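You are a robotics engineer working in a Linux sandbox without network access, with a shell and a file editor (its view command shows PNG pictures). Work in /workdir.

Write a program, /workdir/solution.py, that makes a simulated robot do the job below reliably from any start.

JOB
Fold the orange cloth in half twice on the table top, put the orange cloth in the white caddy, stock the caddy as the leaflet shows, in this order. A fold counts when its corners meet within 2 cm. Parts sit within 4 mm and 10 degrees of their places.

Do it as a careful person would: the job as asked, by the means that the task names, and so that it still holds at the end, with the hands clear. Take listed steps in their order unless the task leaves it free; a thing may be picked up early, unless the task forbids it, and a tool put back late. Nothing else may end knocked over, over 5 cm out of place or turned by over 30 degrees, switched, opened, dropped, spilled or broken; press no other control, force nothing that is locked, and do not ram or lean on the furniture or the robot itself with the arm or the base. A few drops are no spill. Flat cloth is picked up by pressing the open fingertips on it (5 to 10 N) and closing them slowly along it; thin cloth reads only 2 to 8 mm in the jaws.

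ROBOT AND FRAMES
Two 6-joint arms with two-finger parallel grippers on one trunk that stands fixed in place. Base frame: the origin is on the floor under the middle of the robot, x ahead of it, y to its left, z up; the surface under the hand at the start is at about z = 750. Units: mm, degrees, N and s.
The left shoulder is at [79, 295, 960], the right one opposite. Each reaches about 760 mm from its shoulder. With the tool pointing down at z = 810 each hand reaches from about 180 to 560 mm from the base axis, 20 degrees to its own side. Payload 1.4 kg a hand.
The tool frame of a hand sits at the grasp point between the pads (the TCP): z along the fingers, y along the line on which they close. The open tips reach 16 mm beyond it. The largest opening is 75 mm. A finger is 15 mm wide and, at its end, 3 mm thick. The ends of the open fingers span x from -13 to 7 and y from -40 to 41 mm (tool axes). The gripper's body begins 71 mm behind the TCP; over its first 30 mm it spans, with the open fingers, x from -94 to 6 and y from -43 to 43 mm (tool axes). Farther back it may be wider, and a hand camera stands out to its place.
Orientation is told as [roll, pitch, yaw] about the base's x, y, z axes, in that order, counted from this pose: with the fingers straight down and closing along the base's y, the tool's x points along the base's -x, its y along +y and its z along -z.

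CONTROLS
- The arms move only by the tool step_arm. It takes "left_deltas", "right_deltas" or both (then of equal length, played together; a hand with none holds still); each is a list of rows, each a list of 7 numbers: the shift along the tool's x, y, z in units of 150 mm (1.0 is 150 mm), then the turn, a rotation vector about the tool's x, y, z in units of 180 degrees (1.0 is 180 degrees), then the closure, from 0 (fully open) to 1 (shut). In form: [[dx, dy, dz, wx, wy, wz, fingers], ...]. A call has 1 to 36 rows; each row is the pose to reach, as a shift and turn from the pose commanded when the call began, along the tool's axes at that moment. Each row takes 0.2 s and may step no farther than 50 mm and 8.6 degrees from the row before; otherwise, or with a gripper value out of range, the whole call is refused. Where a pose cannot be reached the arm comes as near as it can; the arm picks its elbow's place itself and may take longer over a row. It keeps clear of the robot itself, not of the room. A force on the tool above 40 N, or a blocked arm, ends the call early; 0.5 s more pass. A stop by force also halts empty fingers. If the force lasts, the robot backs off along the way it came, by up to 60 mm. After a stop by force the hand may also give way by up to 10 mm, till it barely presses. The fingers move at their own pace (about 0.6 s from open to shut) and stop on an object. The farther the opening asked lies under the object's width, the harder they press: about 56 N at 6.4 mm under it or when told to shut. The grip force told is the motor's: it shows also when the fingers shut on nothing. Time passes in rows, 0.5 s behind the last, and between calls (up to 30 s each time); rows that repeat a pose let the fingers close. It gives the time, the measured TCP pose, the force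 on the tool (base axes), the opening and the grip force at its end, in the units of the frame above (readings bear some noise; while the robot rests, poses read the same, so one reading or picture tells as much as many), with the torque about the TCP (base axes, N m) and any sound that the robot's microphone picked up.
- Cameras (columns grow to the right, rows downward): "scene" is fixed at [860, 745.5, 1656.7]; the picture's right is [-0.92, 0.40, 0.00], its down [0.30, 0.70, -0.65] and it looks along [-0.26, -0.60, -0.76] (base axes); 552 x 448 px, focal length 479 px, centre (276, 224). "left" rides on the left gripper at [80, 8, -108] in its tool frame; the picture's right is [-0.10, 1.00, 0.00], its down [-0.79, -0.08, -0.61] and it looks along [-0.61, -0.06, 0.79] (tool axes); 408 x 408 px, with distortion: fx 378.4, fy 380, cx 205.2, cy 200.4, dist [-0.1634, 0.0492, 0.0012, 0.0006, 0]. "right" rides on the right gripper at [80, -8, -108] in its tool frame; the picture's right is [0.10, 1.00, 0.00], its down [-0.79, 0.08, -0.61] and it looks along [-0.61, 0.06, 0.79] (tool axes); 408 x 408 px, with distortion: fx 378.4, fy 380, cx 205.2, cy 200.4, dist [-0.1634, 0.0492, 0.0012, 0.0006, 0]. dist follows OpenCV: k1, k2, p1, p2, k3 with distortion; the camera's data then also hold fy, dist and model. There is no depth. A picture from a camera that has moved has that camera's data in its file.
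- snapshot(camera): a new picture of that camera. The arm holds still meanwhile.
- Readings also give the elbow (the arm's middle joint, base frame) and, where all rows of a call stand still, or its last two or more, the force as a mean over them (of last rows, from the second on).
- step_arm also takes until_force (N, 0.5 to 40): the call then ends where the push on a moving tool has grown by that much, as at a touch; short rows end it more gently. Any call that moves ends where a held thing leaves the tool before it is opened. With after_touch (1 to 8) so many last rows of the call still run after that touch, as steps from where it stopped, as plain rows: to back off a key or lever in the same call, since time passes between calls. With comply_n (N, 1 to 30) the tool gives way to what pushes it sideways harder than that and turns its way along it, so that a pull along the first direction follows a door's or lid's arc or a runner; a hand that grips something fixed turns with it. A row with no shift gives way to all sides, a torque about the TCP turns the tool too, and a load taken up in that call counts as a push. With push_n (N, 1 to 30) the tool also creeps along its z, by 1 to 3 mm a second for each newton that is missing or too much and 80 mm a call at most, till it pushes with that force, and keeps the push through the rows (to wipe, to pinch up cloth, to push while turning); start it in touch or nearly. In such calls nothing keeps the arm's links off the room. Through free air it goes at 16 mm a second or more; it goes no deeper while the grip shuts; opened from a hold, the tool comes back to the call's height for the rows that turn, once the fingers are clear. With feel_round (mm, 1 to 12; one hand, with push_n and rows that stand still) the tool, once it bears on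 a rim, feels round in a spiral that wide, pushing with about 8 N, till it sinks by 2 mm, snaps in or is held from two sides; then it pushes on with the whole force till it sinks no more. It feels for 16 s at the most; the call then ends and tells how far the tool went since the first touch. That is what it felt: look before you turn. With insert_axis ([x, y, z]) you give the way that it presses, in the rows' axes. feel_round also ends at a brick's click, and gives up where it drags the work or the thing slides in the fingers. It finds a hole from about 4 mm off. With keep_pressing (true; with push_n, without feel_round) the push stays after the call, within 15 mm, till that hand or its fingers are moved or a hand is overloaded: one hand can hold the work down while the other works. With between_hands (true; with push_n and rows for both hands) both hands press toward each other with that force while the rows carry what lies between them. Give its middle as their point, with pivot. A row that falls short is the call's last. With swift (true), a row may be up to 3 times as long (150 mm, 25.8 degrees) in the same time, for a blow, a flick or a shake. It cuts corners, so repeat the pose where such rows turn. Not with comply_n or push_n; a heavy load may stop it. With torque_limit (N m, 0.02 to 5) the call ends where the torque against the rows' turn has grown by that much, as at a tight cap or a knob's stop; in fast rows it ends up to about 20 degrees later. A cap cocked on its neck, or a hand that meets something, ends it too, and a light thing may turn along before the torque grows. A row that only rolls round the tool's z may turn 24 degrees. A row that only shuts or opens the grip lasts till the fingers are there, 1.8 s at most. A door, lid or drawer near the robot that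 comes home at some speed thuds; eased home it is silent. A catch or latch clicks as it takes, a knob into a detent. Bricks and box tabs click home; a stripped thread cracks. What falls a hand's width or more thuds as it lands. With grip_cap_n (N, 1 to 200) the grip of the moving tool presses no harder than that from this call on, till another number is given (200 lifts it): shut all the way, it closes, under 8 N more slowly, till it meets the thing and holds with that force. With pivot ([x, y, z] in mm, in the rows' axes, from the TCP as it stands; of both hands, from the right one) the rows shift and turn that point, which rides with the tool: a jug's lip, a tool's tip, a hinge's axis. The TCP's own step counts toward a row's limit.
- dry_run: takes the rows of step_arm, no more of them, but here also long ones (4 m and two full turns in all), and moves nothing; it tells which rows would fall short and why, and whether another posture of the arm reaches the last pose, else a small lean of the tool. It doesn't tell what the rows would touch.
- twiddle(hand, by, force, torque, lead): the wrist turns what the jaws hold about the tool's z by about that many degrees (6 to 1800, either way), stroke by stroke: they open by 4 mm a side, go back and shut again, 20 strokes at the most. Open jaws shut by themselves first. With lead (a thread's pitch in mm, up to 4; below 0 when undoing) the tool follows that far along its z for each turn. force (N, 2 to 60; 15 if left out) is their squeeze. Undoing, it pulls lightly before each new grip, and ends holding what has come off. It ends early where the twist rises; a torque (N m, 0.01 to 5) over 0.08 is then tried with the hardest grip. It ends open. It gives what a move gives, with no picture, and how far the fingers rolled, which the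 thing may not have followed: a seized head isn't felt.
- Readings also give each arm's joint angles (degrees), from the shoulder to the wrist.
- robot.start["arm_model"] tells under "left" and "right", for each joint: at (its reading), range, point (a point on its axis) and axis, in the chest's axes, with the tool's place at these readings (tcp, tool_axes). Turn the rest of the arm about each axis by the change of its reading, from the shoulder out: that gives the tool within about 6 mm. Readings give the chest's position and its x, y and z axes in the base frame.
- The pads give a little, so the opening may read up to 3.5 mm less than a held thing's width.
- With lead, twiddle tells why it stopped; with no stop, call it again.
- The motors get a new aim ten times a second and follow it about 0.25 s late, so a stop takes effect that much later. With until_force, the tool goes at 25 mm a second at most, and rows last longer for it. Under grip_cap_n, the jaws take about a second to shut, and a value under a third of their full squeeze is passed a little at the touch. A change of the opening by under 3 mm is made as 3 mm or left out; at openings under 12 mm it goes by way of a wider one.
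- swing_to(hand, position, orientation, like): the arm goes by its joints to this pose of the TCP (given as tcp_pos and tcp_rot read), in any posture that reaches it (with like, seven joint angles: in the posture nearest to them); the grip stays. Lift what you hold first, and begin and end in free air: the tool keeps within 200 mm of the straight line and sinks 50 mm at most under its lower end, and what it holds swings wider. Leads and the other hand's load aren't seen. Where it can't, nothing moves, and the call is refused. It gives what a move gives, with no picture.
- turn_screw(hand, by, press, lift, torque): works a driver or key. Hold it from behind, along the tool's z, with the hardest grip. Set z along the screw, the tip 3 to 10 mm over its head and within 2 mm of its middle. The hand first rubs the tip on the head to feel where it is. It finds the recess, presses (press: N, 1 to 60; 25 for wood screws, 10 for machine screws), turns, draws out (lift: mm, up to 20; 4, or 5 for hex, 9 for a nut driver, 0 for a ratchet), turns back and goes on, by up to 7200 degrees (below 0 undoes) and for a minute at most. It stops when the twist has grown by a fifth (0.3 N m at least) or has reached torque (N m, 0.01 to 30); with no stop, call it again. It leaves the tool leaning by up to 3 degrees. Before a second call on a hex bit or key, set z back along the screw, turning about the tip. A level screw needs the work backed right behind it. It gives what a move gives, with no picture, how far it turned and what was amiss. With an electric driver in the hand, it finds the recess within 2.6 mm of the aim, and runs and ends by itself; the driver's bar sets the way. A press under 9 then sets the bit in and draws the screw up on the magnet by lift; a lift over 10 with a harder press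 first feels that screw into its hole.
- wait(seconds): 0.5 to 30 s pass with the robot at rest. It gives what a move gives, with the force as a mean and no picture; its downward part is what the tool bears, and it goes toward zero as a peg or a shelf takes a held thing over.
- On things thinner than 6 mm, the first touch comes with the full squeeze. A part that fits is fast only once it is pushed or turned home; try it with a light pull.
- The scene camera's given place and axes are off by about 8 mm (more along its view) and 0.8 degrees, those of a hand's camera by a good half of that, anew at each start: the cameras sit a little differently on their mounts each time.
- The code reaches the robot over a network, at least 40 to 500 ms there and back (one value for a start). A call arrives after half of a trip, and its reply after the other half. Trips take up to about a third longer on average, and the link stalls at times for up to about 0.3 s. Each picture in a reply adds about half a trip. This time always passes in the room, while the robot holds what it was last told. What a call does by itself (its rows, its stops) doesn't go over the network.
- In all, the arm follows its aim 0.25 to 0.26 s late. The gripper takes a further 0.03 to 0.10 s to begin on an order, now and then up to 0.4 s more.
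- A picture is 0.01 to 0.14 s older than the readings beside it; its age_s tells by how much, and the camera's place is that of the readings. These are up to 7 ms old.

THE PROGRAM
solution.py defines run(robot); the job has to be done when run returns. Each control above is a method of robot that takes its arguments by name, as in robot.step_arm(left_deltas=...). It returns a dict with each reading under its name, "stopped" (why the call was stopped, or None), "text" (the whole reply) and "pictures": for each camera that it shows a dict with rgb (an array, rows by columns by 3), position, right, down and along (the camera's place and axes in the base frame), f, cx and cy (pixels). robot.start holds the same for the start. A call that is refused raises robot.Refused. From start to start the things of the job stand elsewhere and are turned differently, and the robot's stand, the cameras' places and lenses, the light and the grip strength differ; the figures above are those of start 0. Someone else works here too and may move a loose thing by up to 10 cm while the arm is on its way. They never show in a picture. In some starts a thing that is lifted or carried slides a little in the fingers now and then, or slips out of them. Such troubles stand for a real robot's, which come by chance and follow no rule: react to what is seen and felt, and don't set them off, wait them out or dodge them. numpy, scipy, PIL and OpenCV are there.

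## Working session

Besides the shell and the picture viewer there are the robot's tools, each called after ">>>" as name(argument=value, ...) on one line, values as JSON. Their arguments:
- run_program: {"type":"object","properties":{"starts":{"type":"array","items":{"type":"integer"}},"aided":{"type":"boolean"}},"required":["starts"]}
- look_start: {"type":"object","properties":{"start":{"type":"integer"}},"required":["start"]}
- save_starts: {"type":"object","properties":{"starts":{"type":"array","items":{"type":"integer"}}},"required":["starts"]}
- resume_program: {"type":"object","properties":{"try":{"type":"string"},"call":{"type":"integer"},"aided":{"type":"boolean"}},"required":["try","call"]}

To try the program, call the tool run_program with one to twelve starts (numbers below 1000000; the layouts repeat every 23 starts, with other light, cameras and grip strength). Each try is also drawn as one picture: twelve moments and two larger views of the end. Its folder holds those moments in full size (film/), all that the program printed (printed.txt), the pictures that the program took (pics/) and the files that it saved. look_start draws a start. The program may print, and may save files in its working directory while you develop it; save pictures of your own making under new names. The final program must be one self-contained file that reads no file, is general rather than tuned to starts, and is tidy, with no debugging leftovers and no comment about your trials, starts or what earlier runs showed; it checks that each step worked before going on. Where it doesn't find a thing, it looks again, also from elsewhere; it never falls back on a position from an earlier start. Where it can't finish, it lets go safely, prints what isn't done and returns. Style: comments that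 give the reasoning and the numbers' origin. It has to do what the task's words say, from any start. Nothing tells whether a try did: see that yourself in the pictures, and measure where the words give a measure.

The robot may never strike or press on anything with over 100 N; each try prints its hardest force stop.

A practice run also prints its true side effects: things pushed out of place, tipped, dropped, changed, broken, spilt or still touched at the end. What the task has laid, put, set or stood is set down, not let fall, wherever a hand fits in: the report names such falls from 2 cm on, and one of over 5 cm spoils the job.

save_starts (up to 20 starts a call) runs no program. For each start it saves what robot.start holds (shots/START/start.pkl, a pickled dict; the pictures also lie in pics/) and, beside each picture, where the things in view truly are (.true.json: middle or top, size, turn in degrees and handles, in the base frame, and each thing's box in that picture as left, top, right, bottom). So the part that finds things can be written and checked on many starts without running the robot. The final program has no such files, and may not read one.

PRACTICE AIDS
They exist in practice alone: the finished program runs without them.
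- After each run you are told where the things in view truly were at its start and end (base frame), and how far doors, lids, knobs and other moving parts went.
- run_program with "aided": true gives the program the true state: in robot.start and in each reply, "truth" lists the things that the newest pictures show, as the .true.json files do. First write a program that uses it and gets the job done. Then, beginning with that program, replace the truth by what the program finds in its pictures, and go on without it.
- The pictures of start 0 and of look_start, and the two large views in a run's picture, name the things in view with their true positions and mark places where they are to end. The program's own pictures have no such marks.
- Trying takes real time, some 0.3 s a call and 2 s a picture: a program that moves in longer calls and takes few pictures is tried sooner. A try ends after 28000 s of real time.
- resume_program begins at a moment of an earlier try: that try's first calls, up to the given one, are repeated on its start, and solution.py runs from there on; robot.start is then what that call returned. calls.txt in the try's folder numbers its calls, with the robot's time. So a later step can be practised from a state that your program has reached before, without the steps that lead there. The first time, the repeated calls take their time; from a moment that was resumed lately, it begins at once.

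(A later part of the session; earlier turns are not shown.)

```bash
cd /workdir; cat src/70_cloth.py
```

```text
# ------------------------------------------------------------------ seeing the cloth

CLOTH, LAYER = 246.0, 6.0    # its side and its thickness
LEFT, RIGHT, NEAR, FAR = -1, 1, -1, 1


def cloth_rim(view, room, top):
    """The outline of a cloth that is `top` high: points (x, y) in the room's frame, and their outward normals."""
    mask = cv2.morphologyEx(orange(view) * view.clear, cv2.MORPH_OPEN, np.ones((3, 3)))
    mask = cv2.morphologyEx(mask, cv2.MORPH_CLOSE, np.ones((5, 5))).astype(np.uint8)
    contours = cv2.findContours(mask, cv2.RETR_EXTERNAL, cv2.CHAIN_APPROX_NONE)[0]
    rim = [np.zeros((0, 4))]

    def outward(points):
        return unit(np.roll(points, -5, 0) - np.roll(points, 5, 0)) @ vec((0, 1), (-1, 0))

    for contour in contours:
        if cv2.contourArea(contour) > max(300, 0.2 * max(map(cv2.contourArea, contours))):
            spots = contour[:, 0] + 0.5 * outward(contour[:, 0].astype(float))
            # The camera sees the foot of an edge that faces it, and the top of one that faces away.
            foot, brink = [room.local(view.on_level(spots, TABLE_Z + z))[:, :2] for z in (2, top - 2)]
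            normals = -outward(foot)
            facing = (normals * (room.local(view.pose[0])[:2] - foot)).sum(1) > 0
            rim.append(np.c_[np.where(facing[:, None], foot, brink), normals][view.shows(spots + 4 * outward(spots))])
    return np.hsplit(np.vstack(rim), 2)


def cloth_corner(rim, side, end=NEAR):
    """Where a side's edge and the near or far edge of an outline meet, or None."""
    points, normals = rim
    if len(points) < 30:
        return None
    tip = points[(points @ (side, end)).argmax()]
    lines = []
    for out in ((0, end), (side, 0)):
        on = points[(normals @ out > 0.8) & (abs(norm(points - tip) - 29) < 25)]
        if len(on) < 10 or norm(np.ptp(on, axis=0)) < 14:
            return None
        lines.append(cv2.fitLine(on.astype(np.float32), cv2.DIST_HUBER, 0.7, 0.01, 0.001).reshape(2, 2))
    (a, on_a), (b, on_b) = lines
    if abs(a @ b) > 0.6:
        return None
    corner = on_a + a * np.linalg.solve(np.c_[a, -b], on_b - on_a)[0]
    return corner.astype(float) if norm(corner - tip) < 20 else None


def along_rim(rim, corner, distance, reach):
    """The point on the line of an outline's near edge at `distance` to the right of a corner, or None. The
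    line is fitted to what lies within `reach` of that corner."""
    offsets = rim[0][rim[1][:, 1] < -0.8] - corner
    offsets = offsets[(abs(offsets[:, 1]) < 0.35 * abs(offsets[:, 0]) + 3) & (norm(offsets) < reach)]
    if len(offsets) < 20 or np.ptp(offsets[:, 0]) < 40:
        return None
    way = cv2.fitLine(offsets.astype(np.float32), cv2.DIST_HUBER, 0.7, 0.01, 0.001)[:2, 0]
    return corner + distance * way * np.sign(way[0])


# ------------------------------------------------------------------ folding the cloth

# Pinched up from the flat, the cloth comes with a pleat of any depth, too uncertain for corners that are to
# meet. So it is slid a little over the table's edge and taken by its faces. A finger needs 13 mm of it;
# from 20 mm on, it droops.
OVERHANG = 16.0
INSET = 22.0    # mm from a corner to the fingers that hold it
PRESS = 4.0     # N on the cloth, to slide it
CLOTH_LEFT = CADDY_HALF + 17    # where its left edge is to be: beside the caddy, far from the parts


class Cloth:
    """Both folds bring the corners to the table's near edge, where a hand can take them again.
    A hand's `jaws` are (slant, lean, camera): see `axes`."""

    def __init__(self, kit):
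        self.kit, self.survey, self.room = kit, kit.survey, kit.room
        self.hands = {LEFT: self.survey.arms["left"], RIGHT: self.survey.arms["right"]}
        self.layers = 1
        self.open_side = None    # where all four corners lie after the second fold
        self.corners = vec((CLOTH_LEFT, 0), (CLOTH_LEFT + CLOTH, 0))    # the near ones, left and right
        self.outline = None    # as last measured
        self.hooks = {}    # by arm: the held corner from the fingertips, as the cloth lay when it was taken

    @property
    def top(self):
        return self.layers * LAYER

    def corner(self, side):
        return self.corners[(side + 1) // 2]

    def grip_spot(self, side):
        """Where the near edge is taken. Four layers hang straight only if held near the middle."""
        return self.corner(side) + unit(self.corner(-side) - self.corner(side)) * (45 if self.layers == 4 else INSET)

    def tip(self, arm):
        return self.room.local(fingertips(arm))

    def past(self, view):
        """A view without the parts and the other hand."""
        other = self.room.other(self.survey.arms[view.side])
        return view.without(np.vstack([self.kit.balls(), body(other, other.pose, other.gap)]))

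    def rim(self, view):
        return cloth_rim(self.past(view), self.room, self.top)

    def near_corners(self, rim):
        """By side, those that an outline shows. The second crease is a wide loop and makes no corner."""
        sides = (LEFT, RIGHT) if self.layers < 4 else (self.open_side,)
        seen = {side: corner for side in sides if (corner := cloth_corner(rim, side)) is not None}
        if self.layers == 4 and seen:
            seen[-self.open_side] = along_rim(rim, seen[self.open_side], -self.open_side * CLOTH / 2, 80)
        return {side: corner for side, corner in seen.items() if corner is not None}

    def measure(self, depth=60):
        """Looks for the near corners and the outline up to `depth` mm in. It looks from before the edge,
        where the lowest layer, whose height is known, makes the outline."""
        width = CLOTH / (2 if self.layers == 4 else 1)
        aims, found, views = self.corners, {}, []
        for attempt in range(6):
            points = self.room.at(*(aims[:, None] + grid((-20, 20), (-10, depth))).reshape(-1, 2).T)
            arms = sorted(self.kit.arms, key=lambda arm: norm(points.mean(0) - TURRET[arm.side]))
            self.room.park(arms[1])
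            views.append(self.survey.look(arms[0], points, 130 + 0.85 * width + 40 * attempt, earlier=views,
                                          slope=unit(self.room.frame[1] @ (0, 0.1 * self.layers, -1))))
            self.survey.see_edge(views[-1])
            rim = self.rim(views[-1])
            found.update(self.near_corners(rim))
            if len(found) == 2 and abs(norm(found[RIGHT] - found[LEFT]) - width) < 25 + 10 * attempt:
                self.corners, self.outline = vec(found[LEFT], found[RIGHT]), rim[0]
                return
            # Look again where the cloth was seen, or farther along.
            aims = vec(*np.percentile(rim[0], (3, 97), axis=0)) if len(rim[0]) else aims + (150 * (-1) ** attempt, 50)
            aims[:, 1] = aims[:, 1].min()
        raise Trouble("the cloth's corners were not found")

    def has_moved(self, arm):
        """Whether a new picture misses the outline where it was."""
        view = self.past(self.survey.picture(arm))
        view.clear = cv2.erode(view.clear, np.ones((15, 15)), borderValue=0)
        old = self.outline[self.outline[:, 1] > 0]    # what overhangs may droop, and looks different from each side
        old = old[view.shows(view.project(self.room.at(*old.T)))][::3]
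        new = np.vstack([self.rim(self.survey.update(view))[0], (0, 0)])
        return len(old) > 10 and np.median(norm(old[:, None] - new).min(1)) > 12 + self.top / 2

    def choose(self, options):
        """For one arm or both: of many ways, those that suit best together. An arm's ways are given as their
        costs and their stages, each stage as (poses by way and moment, gap). Returns the total cost and the
        ways' numbers by arm."""
        best, balls, costs = {}, [], []
        for arm, (cost, *stages) in options.items():
            rooms = np.concatenate([joint_room(arm.joints(poses)) for poses, _ in stages], 1)
            cost = cost + (np.maximum(20 - rooms, 0) ** 2).sum(-1).mean(-1) / 200 + (np.maximum(6 - rooms, 0) ** 2).sum((1, 2))
            tried = np.argsort(cost)[:120]
            for poses, gap in stages:
                cost[tried] += self.room.strain(arm, chosen(poses, tried), gap, (self.room.other(arm).side,)).sum(1) / 3
            best[arm] = tried[np.argsort(cost[tried])[:25]]
            balls.append(np.hstack([body(arm, chosen(poses, best[arm]), gap)[..., len(FINGER_BALLS):, :] for poses, gap in stages]))
            costs.append(cost[best[arm]])
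        total = costs[0]
        if len(options) == 2:
            total = costs[0][:, None] + costs[1] + [(crowding(one, balls[1]) ** 2).sum((1, 2)) / 3 for one in balls[0]]
        return total.min(), {arm: best[arm][i] for arm, i in zip(best, np.unravel_index(total.argmin(), total.shape))}

    def approach(self, poses, openings):
        if len(poses) == 1:
            self.room.park(self.room.other(next(iter(poses))))
        for number, arm in enumerate(sorted(poses, key=lambda arm: apart(arm.pose, poses[arm])[0])):
            self.room.travel(arm, poses[arm], opening=openings[arm], ask=number == 0)

    def drag(self, starts, ends):
        """Presses shut fingertips on the cloth at one or two places, and slides these to their ends."""
        turns = grid(range(-60, 61, 30), range(-10, 31, 10), range(-105, 106, 15))

        def option(arm, i):
            points = self.room.at(*vec(starts[i], starts[i], ends[i]).T, self.top + vec(35, -4, -4))
            axes = tool(arm.bearing(points[1]) + turns[:, 0], turns[:, 1], turns[:, 2])
            return (turns[:, 1] / 25) ** 2 + (turns[:, 0] / 100) ** 2, (placed(points, axes[:, None]), 0)

        teams = [self.kit.arms] if len(starts) == 2 else [[arm] for arm in self.kit.arms]
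        teams = [{arm: option(arm, i) for i, arm in enumerate(team)} for team in teams]
        (_, numbers), team = min(((self.choose(team), team) for team in teams), key=lambda pair: pair[0][0])
        hovers, presses = [{arm: chosen(team[arm][1][0], (numbers[arm], moment)) for arm in team} for moment in (0, 1)]
        self.approach(hovers, dict.fromkeys(team, 0))
        if any(self.has_moved(arm) for arm in team):
            return
        glide({arm: [shifted(pose, 12 * Z), pose, arm.leaning(pose, FINGERTIPS, -PRESS * Z)]
               for arm, pose in presses.items()}, 45, free=False)
        shifts = {arm: self.room.at(*end) - self.room.at(*start) for arm, start, end in zip(team, starts, ends)}
        goals = {arm: fingertips(arm) + shift for arm, shift in shifts.items()}
        # The soft arm lags by 10 to 20 mm. It is led on bit by bit, as too much overhang cannot be undone.
        glide({arm: [arm.leaning(placed(goals[arm], presses[arm][1]), FINGERTIPS, PRESS * (0.2 * unit(shift) - Z))]
               for arm, shift in shifts.items()}, 45, free=False)
        inward = self.room.frame[1][:, 1]
        for _ in range(6):
            rests = {arm: at_height(goals[arm] - fingertips(arm), 0) for arm in team}
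            if max(abs(rest @ inward) for rest in rests.values()) < 1.6:
                break
            glide({arm: [shifted(arm.pose, 0.7 * rest + np.clip(rest @ inward, -1.5, 1.5) * inward)]
                   for arm, rest in rests.items()}, 30, free=False, onward=True)
        glide({arm: [arm.leaning(arm.pose, FINGERTIPS, -PRESS * Z)] for arm in team}, 60, free=False)
        glide({arm: [shifted(arm.pose, 10 * Z), shifted(arm.pose, 60 * Z)] for arm in team}, 70)

    def bring(self, sides):
        """Slides the cloth until it overhangs the edge at the sides that are to be taken."""
        taken = np.isin((LEFT, RIGHT), sides)
        for attempt in range(7):
            self.measure()
            along, width = unit(self.corners[1] - self.corners[0]), norm(self.corners[1] - self.corners[0])
            if self.layers == 4:    # one hand is all that fits
                shares, goals = vec(0.5), self.corners - (0, self.grip_spot(*sides)[1] + OVERHANG)
            else:
                # An end that is turned over pulls the rest some 15 mm along.
                left = CLOTH_LEFT + 15 * (sides == (RIGHT,))
                shares, goals = vec(0.15, 0.85), np.c_[left + vec(0, width), np.where(taken, -OVERHANG, -2)]
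            off, slacks = abs(goals - self.corners), np.where(taken, 3, 10)
            if (off[:, 1] < slacks + 0.5 * attempt).all() and off[:, 0].mean() < 15 + 5 * attempt:
                return
            starts, ends = [corners[0] + np.outer(shares, corners[1] - corners[0]) for corners in (self.corners, goals)]
            inward = np.maximum(16 - np.minimum(starts, ends)[:, 1:], 25)    # the fingers stay over the table
            self.drag(starts + inward * (-along[1], along[0]), ends + inward * (0, 1))
        raise Trouble("the cloth could not be slid to the table's edge")

    def axes(self, jaws):
        """Tool axes with one finger above the other: they point into the table, `slant` degrees from the
        vertical, and `lean` to the right along their pads. The `camera` is on that side of them."""
        slant, lean, camera = np.moveaxis(np.asarray(jaws, float), -1, 0)
        return self.room.frame[1] @ about(X, slant) @ about(-Y, lean) @ about(Z, 90 + 90 * camera) @ FINGERS_DOWN

    def jaw_pose(self, points, gaps, jaws):
        """The poses that bring the lower fingertip to points in the room's frame."""
        axes = self.axes(jaws)
        anchors = FINGERTIPS + (np.asarray(jaws)[..., 2] * gaps / 2)[..., None] * Y
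        return placed(carried(self.room.frame, points), axes, anchors)

    @property
    def headroom(self):
        """How high the upper finger stays: the creases are loops, and raise the layers near them."""
        return 1.25 * self.top + 7

    def scoop_way(self, side, slant):
        """Rows (x, y, z, gap) for the lower fingertip: from above, down past the overhang, in under it, up, and
        only then to the table's edge. The upper one stays off the cloth to the last, or it would rake more in."""
        rise = np.sin(np.radians(slant))[..., None]
        low = -np.minimum(22, FULL_GAP * rise - self.headroom + 2)
        ys = vec(-OVERHANG - 16, -OVERHANG - 16, -OVERHANG - 16, -11, -9, -8, -2)
        zs = np.where(np.isin(np.arange(7), (2, 3)), low, vec(60, 15, 0, 0, -8, 3, 5))
        gaps = np.clip((self.headroom - np.where(np.arange(7) < 2, low, zs)) / rise, 12, FULL_GAP)
        return np.stack(np.broadcast_arrays(self.grip_spot(side)[0], ys, zs, gaps), -1)

    def scooping(self, side, cameras=(LEFT, RIGHT)):
        """All jaws worth trying for a scoop at this side, how ill they suit it, and its stage for `choose`."""
        jaws = grid(range(25, 56, 5), range(-50, 51, 10), cameras)
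        jaws = jaws[FULL_GAP * np.sin(np.radians(jaws[:, 0])) > self.headroom + 10]
        way = self.scoop_way(side, jaws[:, 0])[:, [0, 2, 3, 6]]
        costs = ((jaws[:, 0] - 38 - self.top / 2) / 15) ** 2 + (jaws[:, 1] / 40) ** 4
        return jaws, costs, (self.jaw_pose(way[..., :3], way[..., 3], jaws[:, None]), 55)

    def carrying(self, points, slants, jaws):
        """The stage for `choose` in which shut jaws are at these points and slants."""
        jaws = np.stack(np.broadcast_arrays(slants, jaws[:, 1:2], jaws[:, 2:]), -1)
        return self.jaw_pose(points, 0, jaws), 8

    def trace(self, ways, jaws, speed, free=True):
        """Takes each lower fingertip through its rows (x, y, z, gap), the fingers in step with the arm."""
        spans = np.max([np.maximum(norm(np.diff(way[:, :3], axis=0)), abs(np.diff(way[:, 3])) / 3) for way in ways.values()], 0)
        marks = np.r_[0, np.cumsum(np.ceil(spans / (0.2 * speed)))]
        where = np.r_[1:marks[-1] + 1, marks[-1]]
        paths, openings = {}, {}
        for arm, way in ways.items():
            rows = np.stack([np.interp(where, marks, column) for column in way.T], 1)
            paths[arm] = list(zip(*self.jaw_pose(rows[:, :3], rows[:, 3], jaws[arm])))
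            openings[arm] = np.interp(where - 1, marks, way[:, 3])    # the arm follows a row later than they do
        return drive(paths, free, openings=openings)

    def scoop(self, takes):
        """Takes the near edge by its faces; `takes` gives (side, jaws) by arm. Returns whether all are held."""
        jaws = {arm: one for arm, (_, one) in takes.items()}

        def ways():
            return {arm: self.scoop_way(side, one[0]) for arm, (side, one) in takes.items()}

        self.approach({arm: self.jaw_pose(way[0, :3], way[0, 3], jaws[arm]) for arm, way in ways().items()},
                      {arm: way[0, 3] for arm, way in ways().items()})
        for arm, (side, _) in takes.items():
            view, before = self.survey.picture(arm), self.grip_spot(side)
            self.survey.see_edge(view, 8, 1)
            seen = self.near_corners(self.rim(view))
            if side not in seen and self.has_moved(arm):
                return False
            for one in seen if self.layers == 4 else {side} & set(seen):
                self.corner(one)[:] = seen[one]
            if (abs(self.grip_spot(side) - (before[0], -OVERHANG)) > (25, 8)).any():
                return False
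        stopped = (self.trace({arm: way[:3] for arm, way in ways().items()}, jaws, 80)
                   or self.trace({arm: way[2:] for arm, way in ways().items()}, jaws, 35))
        if not stopped:
            self.trace({arm: np.vstack([way[-1], way[-1] * (1, 1, 1, 0) + (0, 0, 2, 0)]) for arm, way in ways().items()},
                       jaws, 30, free=False)
            grip({arm: [0, 0] for arm in takes}, grip_cap_n=200)
        # Squeezed, a layer reads 2 to 3 mm. Much more is a turned corner or the table.
        if not stopped and all(0.3 < arm.gap / self.top < 0.5 + 2 / self.top for arm in takes):
            for arm, (side, _) in takes.items():
                self.hooks[arm] = vec(self.corner(side)[0], self.grip_spot(side)[1]) - self.tip(arm)[:2]
                arm.load = vec((*FINGERTIPS, 3))
            return True
        self.trace({arm: np.vstack([np.r_[self.tip(arm), arm.gap], way[-1:0:-1]]) for arm, way in ways().items()}, jaws, 50)
        return False

    def carry(self, wishes, speed):
        """Takes the holding hands' fingertips through (point, axes) by arm, leaning them where they must."""
        like, ways = {arm: arm.pose for arm in self.hooks}, {arm: [] for arm in self.hooks}
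        last = {arm: (fingertips(arm), arm.pose[1]) for arm in self.hooks}
        for wish in wishes:
            wish = {arm: (self.room.at(*point), axes) for arm, (point, axes) in wish.items()}
            steps = int(max(apart(last[arm], wish[arm])[0] for arm in wish) / 45) + 1
            for step in range(1, steps + 1):
                like = self.room.contrive({arm: blend(last[arm], wish[arm], step / steps) for arm in wish}, 4, like)
                for arm, pose in like.items():
                    ways[arm].append(pose)
            last = wish
        stopped = glide(ways, speed)
        if stopped or min(arm.gap for arm in ways) < 1:
            raise Trouble(f"the cloth could not be carried: {stopped or 'it slipped out'}")

    def rim_below(self, arm, camera):
        """The outline of what lies under a hand that holds the cloth, which hides all beyond its lower finger."""
        view = self.survey.picture(arm)
        self.survey.see_edge(view, 8, 1)
        a, b = view.project(carried(arm.pose, vec((0, 16 * camera, 200), (0, 16 * camera, -20))))
        beside = (np.dstack(np.meshgrid(*map(np.arange, view.size))) - a) @ vec(b[1] - a[1], a[0] - b[0]) * camera > 0
        view.clear = view.clear * beside
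        return self.rim(view)

    def let_go(self, jaws):
        """Draws the lower fingers out from under the laid edge; wide open, the upper ones stay off it."""
        rows = vec((0, 0, 0, 0), (0, -4, 2, 20), (0, -16, 3, 48), (0, -38, 5, 48), (0, -52, 50, 48))
        ways = {arm: np.r_[self.tip(arm), arm.gap] + rows for arm in self.hooks}
        for arm in self.hooks:
            arm.load = NO_LOAD
        self.hooks = {}
        self.trace(ways, jaws, 45, free=False)

    def above(self, takes, corners, middle, inward, up, slant=None):
        """A wish for `carry`: the held corners that far toward the middle, inward and up from the lying ones.
        `takes` gives by arm the side of its lying corner and its jaws."""
        return {arm: (np.r_[corners[side] + (-side * (abs(self.hooks[arm][0]) + middle), inward - self.hooks[arm][1]), self.top + up],
                      self.axes((slant or jaws[0], *jaws[1:]))) for arm, (side, jaws) in takes.items()}

    def seek(self, takes, expected, looks):
        """The lying corners by side, as far as they are seen from the `looks` above their expected places."""
        seen = {}
        for look in looks:
            self.carry([self.above(takes, expected | seen, *look)], 70)
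            rims = {side: self.rim_below(arm, jaws[2]) for arm, (side, jaws) in takes.items()}
            for side, rim in rims.items():
                corner = cloth_corner(rim, side)
                if corner is not None and norm(corner - expected[side]) < 55:
                    seen[side] = corner
            if len(seen) == 1 < len(takes):    # the other one lies along the edge
                (side, corner), = seen.items()
                corner = along_rim([*map(np.vstack, zip(*rims.values()))], corner, -side * (CLOTH - 5), CLOTH)
                seen.update({} if corner is None else {-side: corner})
            if len(seen) == len(takes):
                break
        return seen

    def lay(self, takes, corners, way):
        """Brings the held corners down on the lying ones and lets go."""
        self.carry([self.above(takes, corners, *row) for row in way], 45)
        self.let_go({arm: jaws for arm, (_, jaws) in takes.items()})
        self.layers *= 2
        for side, place in corners.items():
            self.corner(side)[:] = place

    def first_fold(self):
        """The far corners are out of the hands' reach. So the cloth is lifted by its near ones and trailed
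        onto the table, its far corners ending at the edge; then the held ones are brought back onto them."""
        # Rows (y, z, slant). Hung clear of the table, the cloth comes up over the edge taut and straight.
        way = vec((-12, 45, 27), (-45, 235, 27), (-45, 110, 27), (30, 100, 27), (100, 100, 27), (178, 110, 27),
                  (120, 95, 27), (60, 68, 20), (22, 15, 27))
        for _ in range(4):
            self.bring((LEFT, RIGHT))
            options, choices = {}, {}
            for side, arm in self.hands.items():
                jaws, costs, scoop = self.scooping(side)
                points = np.c_[np.full(len(way), self.grip_spot(side)[0]), way[:, :2]]
                choices[arm], options[arm] = jaws, (costs, scoop, self.carrying(points[2:], way[2:, 2], jaws))
            numbers = self.choose(options)[1]
            if self.scoop({arm: (side, choices[arm][numbers[arm]]) for side, arm in self.hands.items()}):
                break
        else:
            raise Trouble("the cloth's corners could not be taken")
        takes = {arm: (side, np.r_[27, choices[arm][numbers[arm], 1:]]) for side, arm in self.hands.items()}
        xs = {side: self.tip(arm)[0] - side for side, arm in self.hands.items()}
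        higher, expected = dict.fromkeys(xs, 0), {side: vec(self.corner(side)[0], 0) for side in xs}

        def trail(rows, speed):
            self.carry([{arm: ((xs[side], y, z + higher[side] * (y > 150)), self.axes(jaws))
                         for arm, (side, jaws) in takes.items()} for y, z, _ in rows], speed)

        trail(way[:1], 60)
        trail(way[1:3], 110)
        trail(way[3:7], 85)
        for again in (True, True, False):
            seen = self.seek(takes, expected, [(0, 42, 62, 9), (0, 18, 50, 9), (0, 68, 70, 9)])
            # A corner that still overhangs droops, and looks nearer to the edge than it is: it is drawn farther in.
            ys = {side: seen[side][1] if side in seen else -20 for side in xs}
            if min(ys.values()) > -8 or not again:
                break
            higher = {side: higher[side] + np.clip(1.2 * (10 - ys[side]), 0, 35) for side in xs}
            trail(way[[6, 5, 6]], 85)
        self.lay(takes, expected | seen, [(0, 8, 22), (0, 5, 6)])

    def turning(self, side, jaws, slants):
        """The fingertips' points, and the axes for these jaws and laying slants, that turn this side's end over.
        The hand turns with the cloth and only bends it; a twist would swing the lying half round."""
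        shares = np.arange(1, 7) / 8
        start, end = np.r_[self.grip_spot(side) + (0, OVERHANG), 8], np.r_[self.grip_spot(-side) + (0, OVERHANG), 40]
        # The fingers go round the crease, a little within the length of the end that they hold.
        points = start + np.outer(0.5 - 0.5 * np.cos(np.pi * shares), end - start) + np.outer(np.sin(np.pi * shares), 75 * Z)
        points[:, 1] += (0, 0, 5, 15, 25, 35)
        rolled = self.room.frame[1] @ about(Y, -side * 180 * shares) @ self.room.frame[1].T
        bent = jaws[..., None, :] + (180 - slants - jaws[..., 0])[..., None, None] * shares[:, None] * X
        return points, rolled @ self.axes(bent)

    def rolling(self, side):
        """Plans to turn the end at this side over onto the other. Returns the cost, the side, the arm, the jaws
        that take the end and those that lay it. The steeper they are, the more the two layers shift on each other."""
        jaws, costs, (scoops, gap) = self.scooping(side, (-side,))    # the camera passes under the hand
        number, slants = grid(range(len(jaws)), range(30, 71, 10)).astype(int).T
        skew = heading(self.corners[1] - self.corners[0])
        laying = np.c_[slants, -jaws[number, 1] - 2 * skew, -jaws[number, 2]]
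        costs = costs[number] + (70 - slants) / 20
        points = np.r_[self.grip_spot(-side), self.top] + vec((0, 18, 8), (0, -20, 8), (0, 52, 50))
        over, axes = self.turning(side, jaws[number], slants)
        stages = ((chosen(scoops, number), gap), (placed(self.room.at(*over.T), axes), 8),
                  self.carrying(points, np.c_[slants, slants, 0 * slants + 25], laying))
        cost, numbers = min((self.choose({arm: (costs, *stages)}) for arm in self.kit.arms), key=lambda pair: pair[0])
        (arm, best), = numbers.items()
        return cost, side, arm, jaws[number[best]], laying[best]

    def second_fold(self):
        """One hand takes an end by its two corners and turns it over onto the other end."""
        side = min(map(self.rolling, (LEFT, RIGHT)), key=lambda plan: plan[0])[1]
        for _ in range(4):
            self.bring((side,))
            _, _, arm, jaws, laying = self.rolling(side)
            if self.scoop({arm: (side, jaws)}):
                break
        else:
            raise Trouble("the folded cloth's end could not be taken")
        self.carry([{arm: wish} for wish in zip(*self.turning(side, jaws, laying[0]))], 75)
        # The end's far corner hangs down and sticks where it first touches. So the end is carried 38 mm too far
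        # inward, and trailed back into place.
        takes, expected = {arm: (-side, laying)}, {-side: self.corner(-side) - (8 * side, 0)}
        seen = self.seek(takes, expected, [(10, 38, 50, 25), (10, 42, 55, 10), (25, 30, 55, 15)])
        self.lay(takes, expected | seen, [(2, 24, 27, (laying[0] + 25) / 2), (-3, 2, 8)])
        self.corner(side)[:] = self.corner(-side) + (side * CLOTH / 2, 0)
        self.open_side = -side

    def put_in(self):
        """Takes the folded cloth by its near edge and lays it in the caddy's tray."""
        side = self.open_side
        # It is laid 10 mm short of the block, which leaves the finger room to come out; in the tray's
        # middle if a hand reaches that. Rows (x, y, z, slant) from there: it is trailed back into place.
        places = self.room.local(carried(self.survey.caddy, grid(vec(0, 20, 40) + 16 * side, [BLOCK_FRONT - 118], [TRAY_FLOOR + 12])))
        way = vec((0, 45, 122, 45), (0, 45, 80, 45), (0, 28, 38, 45), (0, 0, 0, 45), (0, -42, 2, 45))
        for _ in range(4):
            self.bring((side,))
            jaws, costs, (scoops, gap) = self.scooping(side)
            number, place = grid(range(len(jaws)), range(len(places))).astype(int).T
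            stages = (chosen(scoops, number), gap), self.carrying(places[place, None] + way[2:, :3], way[2:, 3], jaws[number])
            (arm, best), = min((self.choose({arm: (costs[number] + 0.3 * place, *stages)}) for arm in self.kit.arms),
                               key=lambda pair: pair[0])[1].items()
            jaws, place = jaws[number[best]], places[place[best]]
            if self.scoop({arm: (side, jaws)}):
                break
        else:
            raise Trouble("the folded cloth could not be taken")
        x, laying = self.tip(arm)[0], np.r_[way[-1, 3], jaws[1:]]
        self.carry([{arm: (point, self.axes(jaws))} for point in ((x, 0, 35), (x, 10, 135))], 70)
        for rows, speed in ((way[:1], 110), (way[1:-1], 55)):
            self.carry([{arm: (place + row[:3], self.axes(laying))} for row in rows], speed)
        self.let_go({arm: laying})
```

```bash
cd /workdir; cat src/20_arm.py src/25_shape.py
```

```text
# ------------------------------------------------------------------ moving the arms

class Trouble(Exception):
    """A step that cannot be carried out as planned."""


FULL_GAP = 75.0
ROW_MM, ROW_DEG, MAX_ROWS = 48.0, 8.3, 36    # just inside the limits of step_arm
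# Friction lets each joint trail its command by about this many degrees. These are first guesses:
# every free move refines them.
JOINT_PLAY = vec(0.42, 1.1, 0.95, 0.9, 0.85, 0.85)
JOINT_GIVE = vec(0.5, 0.5, 0.42, 2.2, 3.5, 3.5)    # degrees per N m, from pressing on the table
# The gears' slack: a link stays this far behind its motor (measured with the hand cameras).
BACKLASH = vec(0.2, 0.07, 0.05, 0.05, 0.1, 0.1)
# Why the tool is not where it is read, each with its usual size: zero errors of the six joints
# (degrees), shift (mm) and turn of the tool, shift and turn of the arm's foot.
FLAW_SIZES = np.r_[0.6, 0.6, 0.9, 2.0, 1.6, 1.2, [2.5] * 3, 0.4, 0.4, 0.9, [3.0] * 3, 0.6, 0.6, 0.3]
FLAW_GROUPS = [6, 9, 12, 15]


def flawed(side, q, flaws):
    joint, tool_shift, tool_turn, base_shift, base_turn = np.split(flaws, FLAW_GROUPS)
    place, axes = forward(side, q + joint)
    foot = turn(base_turn)
    return TURRET[side] + base_shift + (place + axes @ tool_shift - TURRET[side]) @ foot.T, foot @ axes @ turn(tool_turn)


def sample(ways, speed):
    """One pose per 0.2 s row along straight pieces through equally many poses per way, easing in and out."""
    spans = np.max([[max(mm / (0.2 * speed), deg / np.clip(0.06 * speed, 3, 7), 1e-3)
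                     for mm, deg in map(apart, way[:-1], way[1:])] for way in ways], 0)
    marks = np.r_[0, np.cumsum(spans)]
    steps = np.r_[0.5, np.ones(int(np.ceil(marks[-1] - 1.3))), 0.55, 0.25] if marks[-1] > 1.3 else np.ones(2)
    where = np.interp(np.cumsum(steps) / steps.sum() * marks[-1], marks, np.arange(len(marks)))
    index = np.minimum(where.astype(int), len(marks) - 2)
    return [[blend(way[i], way[i + 1], w - i) for i, w in zip(index, where)] for way in ways]


class Arm:
    """One arm. Poses given to it and taken from it are true ones, not the motors' readings."""

    def __init__(self, robot, side):
        self.robot, self.side = robot, side
        self.flaws = np.zeros(len(FLAW_SIZES))
        self.opening = FULL_GAP
        self.load = np.zeros((0, 4))    # what the hand holds, as balls in tool axes
        # Per joint: the middle and the half width of its play, their covariance, and the side of
        # the play (-1 to 1) that the command is on.
        self.play = np.c_[np.zeros(6), JOINT_PLAY]
        self.play_cov = np.tile(np.diag([0.05, 0.03]), (6, 1, 1))
        self.lead = np.zeros(6)
        self.take(robot.start)
        self.command = self.reading

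    def take(self, reply):
        def get(name):
            return reply[f"{self.side}_{name}"]
        self.reading = vec(*get("tcp_pos")), from_rpy(get("tcp_rot"))
        self.force, self.gap = vec(*get("wrist_force")), get("finger_gap")

    @property
    def q(self):
        return inverse(self.side, self.reading)

    @property
    def pose(self):
        return flawed(self.side, self.q - BACKLASH * self.lead, self.flaws)

    def joints(self, pose, least_bend=-np.inf):
        """The motor angles that truly give this pose."""
        joint, tool_shift, tool_turn, base_shift, base_turn = np.split(self.flaws, FLAW_GROUPS)
        back = turn(-base_turn)
        axes = back @ pose[1] @ turn(-tool_turn)
        place = TURRET[self.side] + (pose[0] - TURRET[self.side] - base_shift) @ back.T - axes @ tool_shift
        return inverse(self.side, (place, axes), least_bend) - joint

    def bearing(self, point):
        return heading(point - TURRET[self.side])

    def commands(self, path, onward=False):
        """The poses to command so that the joints, trailing by their play, follow the path. If it goes
        `onward` the way the joints have come, they keep their present trail, which is more exact."""
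        middle, half = self.play.T
        trail = inverse(self.side, self.command) - self.q
        self.lead = np.clip((trail - middle) / half, -1, 1)
        before, aims = self.q - BACKLASH * self.lead, []
        for pose, q in zip(path, np.clip(self.joints(stacked(path), 10), JOINT_LOW - 3, JOINT_HIGH + 1)):
            if apart(flawed(self.side, q, self.flaws), pose)[0] > 30:
                raise Trouble(f"the {self.side} arm cannot reach {pose[0].round()}")
            if not onward:
                self.lead = np.clip(self.lead + (q - before) / 0.1, -1, 1)
                trail = middle + self.lead * half
            aims.append(q + trail + self.lead * BACKLASH)
            before = q
        return list(zip(*forward(self.side, np.array(aims))))

    def learn(self, q_before):
        """Kalman step: a joint that has just moved freely trails by one half of its play. One that
        sticks although it trails by more shows that the play is wider."""
        trail = inverse(self.side, self.command) - self.q
        travel = abs(self.q - q_before)
        self.play_cov += np.eye(2) * 0.003 * min(1 + travel.max() / 8, 4)
        stuck = self.lead * (trail - self.play[:, 0]) > self.play[:, 1] + 0.2
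        for j in np.flatnonzero(((travel > 0.2) | stuck) & (abs(self.lead) > 0.99)):
            h = vec(1, self.lead[j])
            # Stick and slip scatter it by 0.2 degrees; after a fast move the joint is still creeping.
            noise = 0.04 + (travel[j] / 25) ** 2
            gain = self.play_cov[j] @ h / (h @ self.play_cov[j] @ h + noise)
            self.play[j] += gain * (trail[j] - h @ self.play[j])
            self.play_cov[j] -= np.outer(gain, h @ self.play_cov[j])
        self.play[:, 1] = np.clip(self.play[:, 1], 0.4 * JOINT_PLAY, 2 * JOINT_PLAY)

    def row(self, command, opening):
        place, axes = self.command
        return np.r_[axes.T @ (command[0] - place) / 150, turn_of(axes.T @ command[1]) / 180,
                     1 - opening / FULL_GAP].tolist()

    def move(self, *poses, speed=200, opening=None, free=True, **options):
        """Goes through the poses at `speed` mm/s. Returns why it was stopped, or None."""
        if opening is not None:
            self.opening = opening
        return glide({self: poses}, speed, free, **options)

    def arc(self, start, goal):
        """Poses on the way on which every joint turns evenly; it stays within reach if its ends do."""
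        a, b = self.joints(start, 10), self.joints(goal, 10)
        return list(zip(*flawed(self.side, np.linspace(a, b, int(abs(b - a).max() / 5) + 2)[1:], self.flaws)))

    def settle(self, pose, within=1.0, tries=2):
        for _ in range(tries):
            mm, deg = apart(self.pose, pose)
            if mm < within and deg < 0.6 * within:
                break
            self.move(pose, speed=60)

    def relax(self):
        """Ends a push where the hand has got to, so that it does not spring on when it comes free."""
        self.move(self.pose, speed=60, free=False)

    def leaning(self, pose, point, force):
        """The pose to aim at so that the hand, held at `pose`, pushes with `force` at `point` (tool axes).
        Aiming straight into the table instead would make the soft wrist skid."""
        q = self.joints(pose, 10)

        def place(q):
            return carried(flawed(self.side, q, self.flaws), point)

        torques = force @ jacobian(place, q)[1] * np.degrees(1e-3)
        return flawed(self.side, np.clip(q + JOINT_GIVE * torques, JOINT_LOW, JOINT_HIGH), self.flaws)

    def swing(self, pose):
        """A move by the joints. Its aim is absolute, so it also makes the command known exactly."""
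        q_before, q = self.q, self.joints(pose)
        self.lead = np.sign(q - q_before)
        command = forward(self.side, q + self.play[:, 0] + self.lead * self.play[:, 1])
        self.take(self.robot.swing_to(hand=self.side, position=command[0].tolist(),
                                      orientation=to_rpy(command[1]).tolist()))
        self.command = command
        self.learn(q_before)


def drive(paths, free=True, onward=False, openings=None, **options):
    """Plays equally long paths, given by arm, as may be an opening for each pose. Returns why they were
    stopped, or None."""
    arms = list(paths)
    q_before = [arm.q for arm in arms]
    rows, numbers = [tuple(arm.command for arm in arms)], [0]
    for number, goal in enumerate(zip(*[arm.commands(paths[arm], onward) for arm in arms])):
        last = rows[-1]
        n = int(max(max(mm / ROW_MM, deg / ROW_DEG) for mm, deg in map(apart, last, goal))) + 1
        rows += [tuple(blend(a, b, k / n) for a, b in zip(last, goal)) for k in range(1, n + 1)]
        numbers += [number] * n
    for first in range(1, len(rows), MAX_ROWS):
        part = rows[first:first + MAX_ROWS]
        deltas = {arm.side + "_deltas": [] for arm in arms}
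        for i, arm in enumerate(arms):
            for row, number in zip(part, numbers[first:]):
                arm.opening = openings[arm][number] if openings else arm.opening
                deltas[arm.side + "_deltas"].append(arm.row(row[i], arm.opening))
        reply = arms[0].robot.step_arm(**deltas, **options)
        stopped = reply["stopped"] or ("out of reach" if "out of reach" in reply["text"] else None)
        for i, arm in enumerate(arms):
            arm.take(reply)
            arm.command = part[-1][i]
            if stopped and "measured one" in stopped:
                arm.command = arm.reading
            elif stopped:
                # The command then rests on the rows' way, level with the tool.
                way = [r[i] for r in rows[first - 1:first + MAX_ROWS]]
                way = [blend(a, b, s) for a, b in zip(way[:-1], way[1:]) for s in np.linspace(0, 1, 12)]
                arm.command = min(way, key=lambda pose: np.dot(apart(pose, arm.reading), (1, 0.3)))
                arm.play_cov[:, 0, 0] += 0.3
        if stopped:
            return stopped
    if free:
        for arm, q in zip(arms, q_before):
            arm.learn(q)
    return None


def glide(ways, speed, free=True, **options):
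    """Takes each arm through its poses, all in step."""
    return drive(dict(zip(ways, sample([[arm.pose, *way] for arm, way in ways.items()], speed))), free, **options)


def grip(openings, **options):
    """Plays a row for each opening, given by arm, and leaves the arms' commands as they are."""
    deltas = {arm.side + "_deltas": [arm.row(arm.command, o) for o in rows] for arm, rows in openings.items()}
    reply = next(iter(openings)).robot.step_arm(**deltas, **options)
    for arm, rows in openings.items():
        arm.take(reply)
        arm.opening = rows[-1]
        if reply["stopped"]:
            arm.command, arm.opening = arm.reading, np.clip(arm.gap, 0, FULL_GAP)
    return reply["stopped"]


# ------------------------------------------------------------------ keeping clear

# The hand as balls (x, y, z, radius) in tool axes, after pictures of it. For a finger, y counts
# outward from its pad.
FINGER_BALLS = np.array([(x, out, z, r) for z, out, r, xs in (
    (13, 1.5, 3, (-2, 4)), (0, 2, 4, (-13, -4, 4)), (-15, 3, 5, (-22, -9, 4)), (-32, 5, 7, (-32, -14, 4)),
    (-50, 9, 10, (-55, -35, -15, 3)), (-61, 12, 12, (-92, -72, -50, -25, 0))) for x in xs], float)
BODY_BALLS = np.array([*[(x, y, -78, 16) for x in (-80, -44, -8) for y in (-30, 0, 30)],
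                       *[(-44, 0, z, 31) for z in (-105, -135, -165, -185)], (-82, 0, -100, 25),
                       *[(x, 0, -108, 8) for x in (0, 20, 40, 60)], (80, 0, -108, 24)], float)
# Behind the wrist, as far as dry_run keeps the other arm off: its motor, its link, the forearm and the elbow.
# Rows give the way back along upper arm, forearm and link, the way across the link, and the radius.
ARM_BALLS = np.array([(0, 0, 0, 70, 34), (0, 0, 0.6 * WRIST_LINK, 0, 48),
                      *[(0, s, WRIST_LINK, 0, 40 if s < 250 else 75) for s in range(0, 260, 50)]])
TIP_BALLS = 10    # so many of the first balls are the fingers' ends
FINGERTIPS = vec(2, 0, 16)
SIGHT = unit(vec(-0.42, 0, 0.91))    # tool axes: the middle of what the camera sees past the open fingers
# Where a hand waits: drawn back to its own side, out of the other's way and of the scene camera's view.
PARKED = {"left": (vec(230, 470, 1000), tool(20, 20)), "right": (vec(230, -470, 1000), tool(-20, 20))}


def body(arm, pose, gap):
    """The hand, its load and the forearm as balls in the base frame."""
    finger = FINGER_BALLS + vec(0, gap / 2, 0, 0)
    hand = np.vstack([np.stack([finger, finger * vec(1, -1, 1, 1)], 1).reshape(-1, 4), BODY_BALLS, arm.load])
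    q = inverse(arm.side, pose)
    ways = np.concatenate([links(q), links(q + vec(0, 0, 0, 90, 0, 0))[..., 2:, :]], -2)
    forearm = (pose[0] + pose[1] @ WRIST_IN_TOOL)[..., None, :] - ARM_BALLS[:, :4] @ ways
    centres = np.concatenate([pose[0][..., None, :] + hand[:, :3] @ pose[1].swapaxes(-1, -2), forearm], -2)
    radii = np.broadcast_to(np.r_[hand[:, 3], ARM_BALLS[:, 4]], centres.shape[:-1])
    return np.concatenate([centres, radii[..., None]], -1)


def clearance(balls, others):
    """For each ball, the air between it and the nearest of the others."""
    a, b = balls[..., :3], others[..., :3]
    squares = (a * a).sum(-1)[..., None] + (b * b).sum(-1)[..., None, :] - 2 * a @ b.swapaxes(-1, -2)
    return (np.sqrt(np.maximum(squares, 0)) - others[..., None, :, 3]).min(-1) - balls[..., 3]


def box(pose, xs, ys, zs):
    """A box over these ranges in a pose's frame, as its middle's pose and its half sizes."""
    low, high = np.array([xs, ys, zs], float).T
    return (carried(pose, (low + high) / 2), pose[1]), (high - low) / 2


def off_box(balls, pose, half):
    beyond = abs((balls[..., :3] - pose[0]) @ pose[1]) - half
    return norm(np.maximum(beyond, 0)) + np.minimum(beyond.max(-1), 0) - balls[..., 3]


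def placed(point, axes, anchor=FINGERTIPS):
    """The pose with these axes that brings `anchor` (tool axes) to `point`."""
    place = point - (axes @ anchor[..., None])[..., 0]
    return place, np.broadcast_to(axes, (*place.shape, 3))


def fingertips(arm):
    return carried(arm.pose, FINGERTIPS)


class Room:
    """What the hands keep clear of, by name: boxes, and things made of balls. Its frame has its origin
    on the table's near edge, x along that edge to the right and y into the table."""

    def __init__(self, arms):
        self.arms, self.frame = arms, None
        self.berth = 0    # mm that are kept from the things over and above the margins
        base = np.zeros(3), np.eye(3)
        # The robot's beam and turrets reach as far as dry_run lets a hand come. Until the table has
        # been searched, the hands stay above bottle height.
        self.boxes = {"beam": [box(base, (-100, 173), (-440, 440), (755, 858))],
                      "unknown": [box(base, (0, 2000), (-2000, 2000), (0, TABLE_Z + 125))]}
        self.things = {"turrets": np.array([(*place[:2], z, 75) for place in TURRET.values() for z in (880, 940)])}

    def at(self, x, y, z=0.0):
        return carried(self.frame, np.stack(np.broadcast_arrays(x, y, z), -1))

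    def local(self, points):
        return (points - self.frame[0]) @ self.frame[1]

    def other(self, arm):
        return next(other for other in self.arms.values() if other is not arm)

    def air(self, balls, but=()):
        """For each ball of a hand, the air around it. The fingers' ends may touch the table."""
        gaps = [clearance(balls, np.vstack([thing for name, thing in self.things.items() if name not in but])) - self.berth]
        for name, boxes in self.boxes.items():
            for one in boxes if name not in but else ():
                gaps.append(off_box(balls, *one))
                if name == "table":
                    gaps[-1] += 4    # its height is well known
                    gaps[-1][..., :TIP_BALLS] = 100
        return np.min(gaps, 0)

    def misfits(self, arm, pose, gap, but=(), margin=10):
        """By how much a pose comes too near to the joints' limits and to all that is not named in `but`."""
        balls, other = body(arm, pose, gap), self.other(arm)
        out = [6 - joint_room(arm.joints(pose)), (margin - self.air(balls, but)) / 3]
        if other.side not in but:
            out.append(crowding(balls, body(other, other.pose, other.gap)))
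        return np.maximum(np.concatenate(out, -1), 0)

    def strain(self, *args, **options):
        return (self.misfits(*args, **options) ** 2).sum(-1)

    def contrive(self, wishes, gap, like):
        """Turns each hand as little as need be about its fingertips, so that it is within reach and clear;
        least readily about the line on which it closes, which would twist the cloth. A wish is (point, axes)
        by arm. Returns the poses by arm."""
        but = [arm.side for arm in wishes]

        def poses(x):
            return {arm: placed(point, axes @ turn(x[..., 3 * i:3 * i + 3]))
                    for i, (arm, (point, axes)) in enumerate(wishes.items())}

        def misses(x):
            tried = poses(x)
            out = [x / np.tile((40, 10, 20), len(wishes)), *[self.misfits(arm, pose, gap, but) for arm, pose in tried.items()]]
            if len(tried) == 2:
                out.append(crowding(*[body(arm, pose, gap) for arm, pose in tried.items()]))
            return np.concatenate(out, -1)

        def slope(step):
            tried = misses(start + step + 0.01 * np.eye(len(step) + 1, len(step), -1))
            return (tried[1:] - tried[0]).T / 0.01

        start = np.concatenate([turn_of(axes.T @ like[arm][1]) for arm, (_, axes) in wishes.items()])
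        fit = least_squares(lambda step: misses(start + step), 0 * start, slope, x_scale=10, ftol=1e-3, max_nfev=25)
        return poses(start + fit.x)

    def route(self, arm, goal, but=()):
        """The clearest of the ways that rise, go over by the joints and come down, and its strain."""
        start, gap = arm.pose, max(arm.gap, arm.opening)
        ends = self.strain(arm, stacked([start, goal]), gap, but, margin=18).max()    # no way avoids these

        def rise(pose, height, back, aside):
            way = Z - back * pose[1][:, 2] * vec(1, 1, 0) - back * toward(arm.bearing(pose[0]))
            way += aside * toward(heading(pose[0] - self.other(arm).pose[0]))
            q = arm.joints(shifted(pose, np.outer(np.linspace(0, height, int(height / 25) + 1), way)), 16)
            # Where the wrist would come near a limit, the hand leans instead.
            q[:, 3:] = np.clip(q, np.minimum(JOINT_LOW + 6, q[0]), np.maximum(JOINT_HIGH - 6, q[0]))[:, 3:]
            return list(zip(*flawed(arm.side, q, arm.flaws)))

        best = (np.inf, None, None)
        asides = (0,) if self.other(arm).side in but else (0, 0.9)
        weights = vec(1, 1, 900, 200) / 150
        for up, down, back, aside in sorted(grid(*[(0, 45, 95, 150, 210)] * 2, (0, 0.35), asides), key=weights.dot):
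            detour = weights @ (up, down, back, aside)
            if best[0] < detour + 0.3:
                break
            first, last = rise(start, up, back, aside), rise(goal, down, back, aside)[::-1]
            way = [*first[1:], *arm.arc(first[-1], last[0]), *last[1:]]
            strains = self.strain(arm, stacked(way), gap, but, margin=18)
            # Going straight up or down beside a thing is safe at any distance, crossing is not.
            strain = max(strains.max() - ends, 0) + strains[len(first) - 1:-len(last)].sum()
            best = min(best, (strain + detour, strain, way), key=lambda option: option[0])
        return best[2], best[1]

    def travel(self, arm, goal, but=(), opening=None, speed=230, ask=True):
        """Takes a hand through free air to a pose; an empty other hand that is in the way is parked."""
        other = self.other(arm)
        way, strain = self.route(arm, goal, (*but, other.side))
        if crowding(body(arm, stacked(way), arm.gap), body(other, other.pose, other.gap)).any():
            if ask and not len(other.load):
                self.park(other, ask=False)
            way, strain = self.route(arm, goal, but)
        if strain > 300:
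            raise Trouble(f"the {arm.side} hand has no clear way")
        stopped = arm.move(*way, speed=speed, opening=opening)
        if stopped == "out of reach":    # the robot finds the arms too near to each other
            self.step_aside(arm)
            stopped = arm.move(*self.route(arm, goal, but)[0], speed=speed)
        if stopped:
            raise Trouble(f"the {arm.side} hand was stopped on its way: {stopped}")

    def step_aside(self, arm):
        """Moves a hand by 60 mm to where it has the most room."""
        poses = placed(arm.pose[0] + 60 * unit(grid((-1, 0, 1), (-1, 0, 1), (0.3, 1))), arm.pose[1], np.zeros(3))
        arm.move(chosen(poses, self.strain(arm, poses, arm.gap, margin=25).argmin()), speed=100)

    def park(self, arm, ask=True):
        if apart(arm.pose, PARKED[arm.side])[0] > 40:
            self.travel(arm, PARKED[arm.side], ask=ask)


def crowding(balls, others):
    """By how much two arms are too near. The robot's own check refuses moves from about 15 mm on, and goes
    by the motors' readings."""
    return np.maximum(40 - clearance(balls, others), 0) / 3
```

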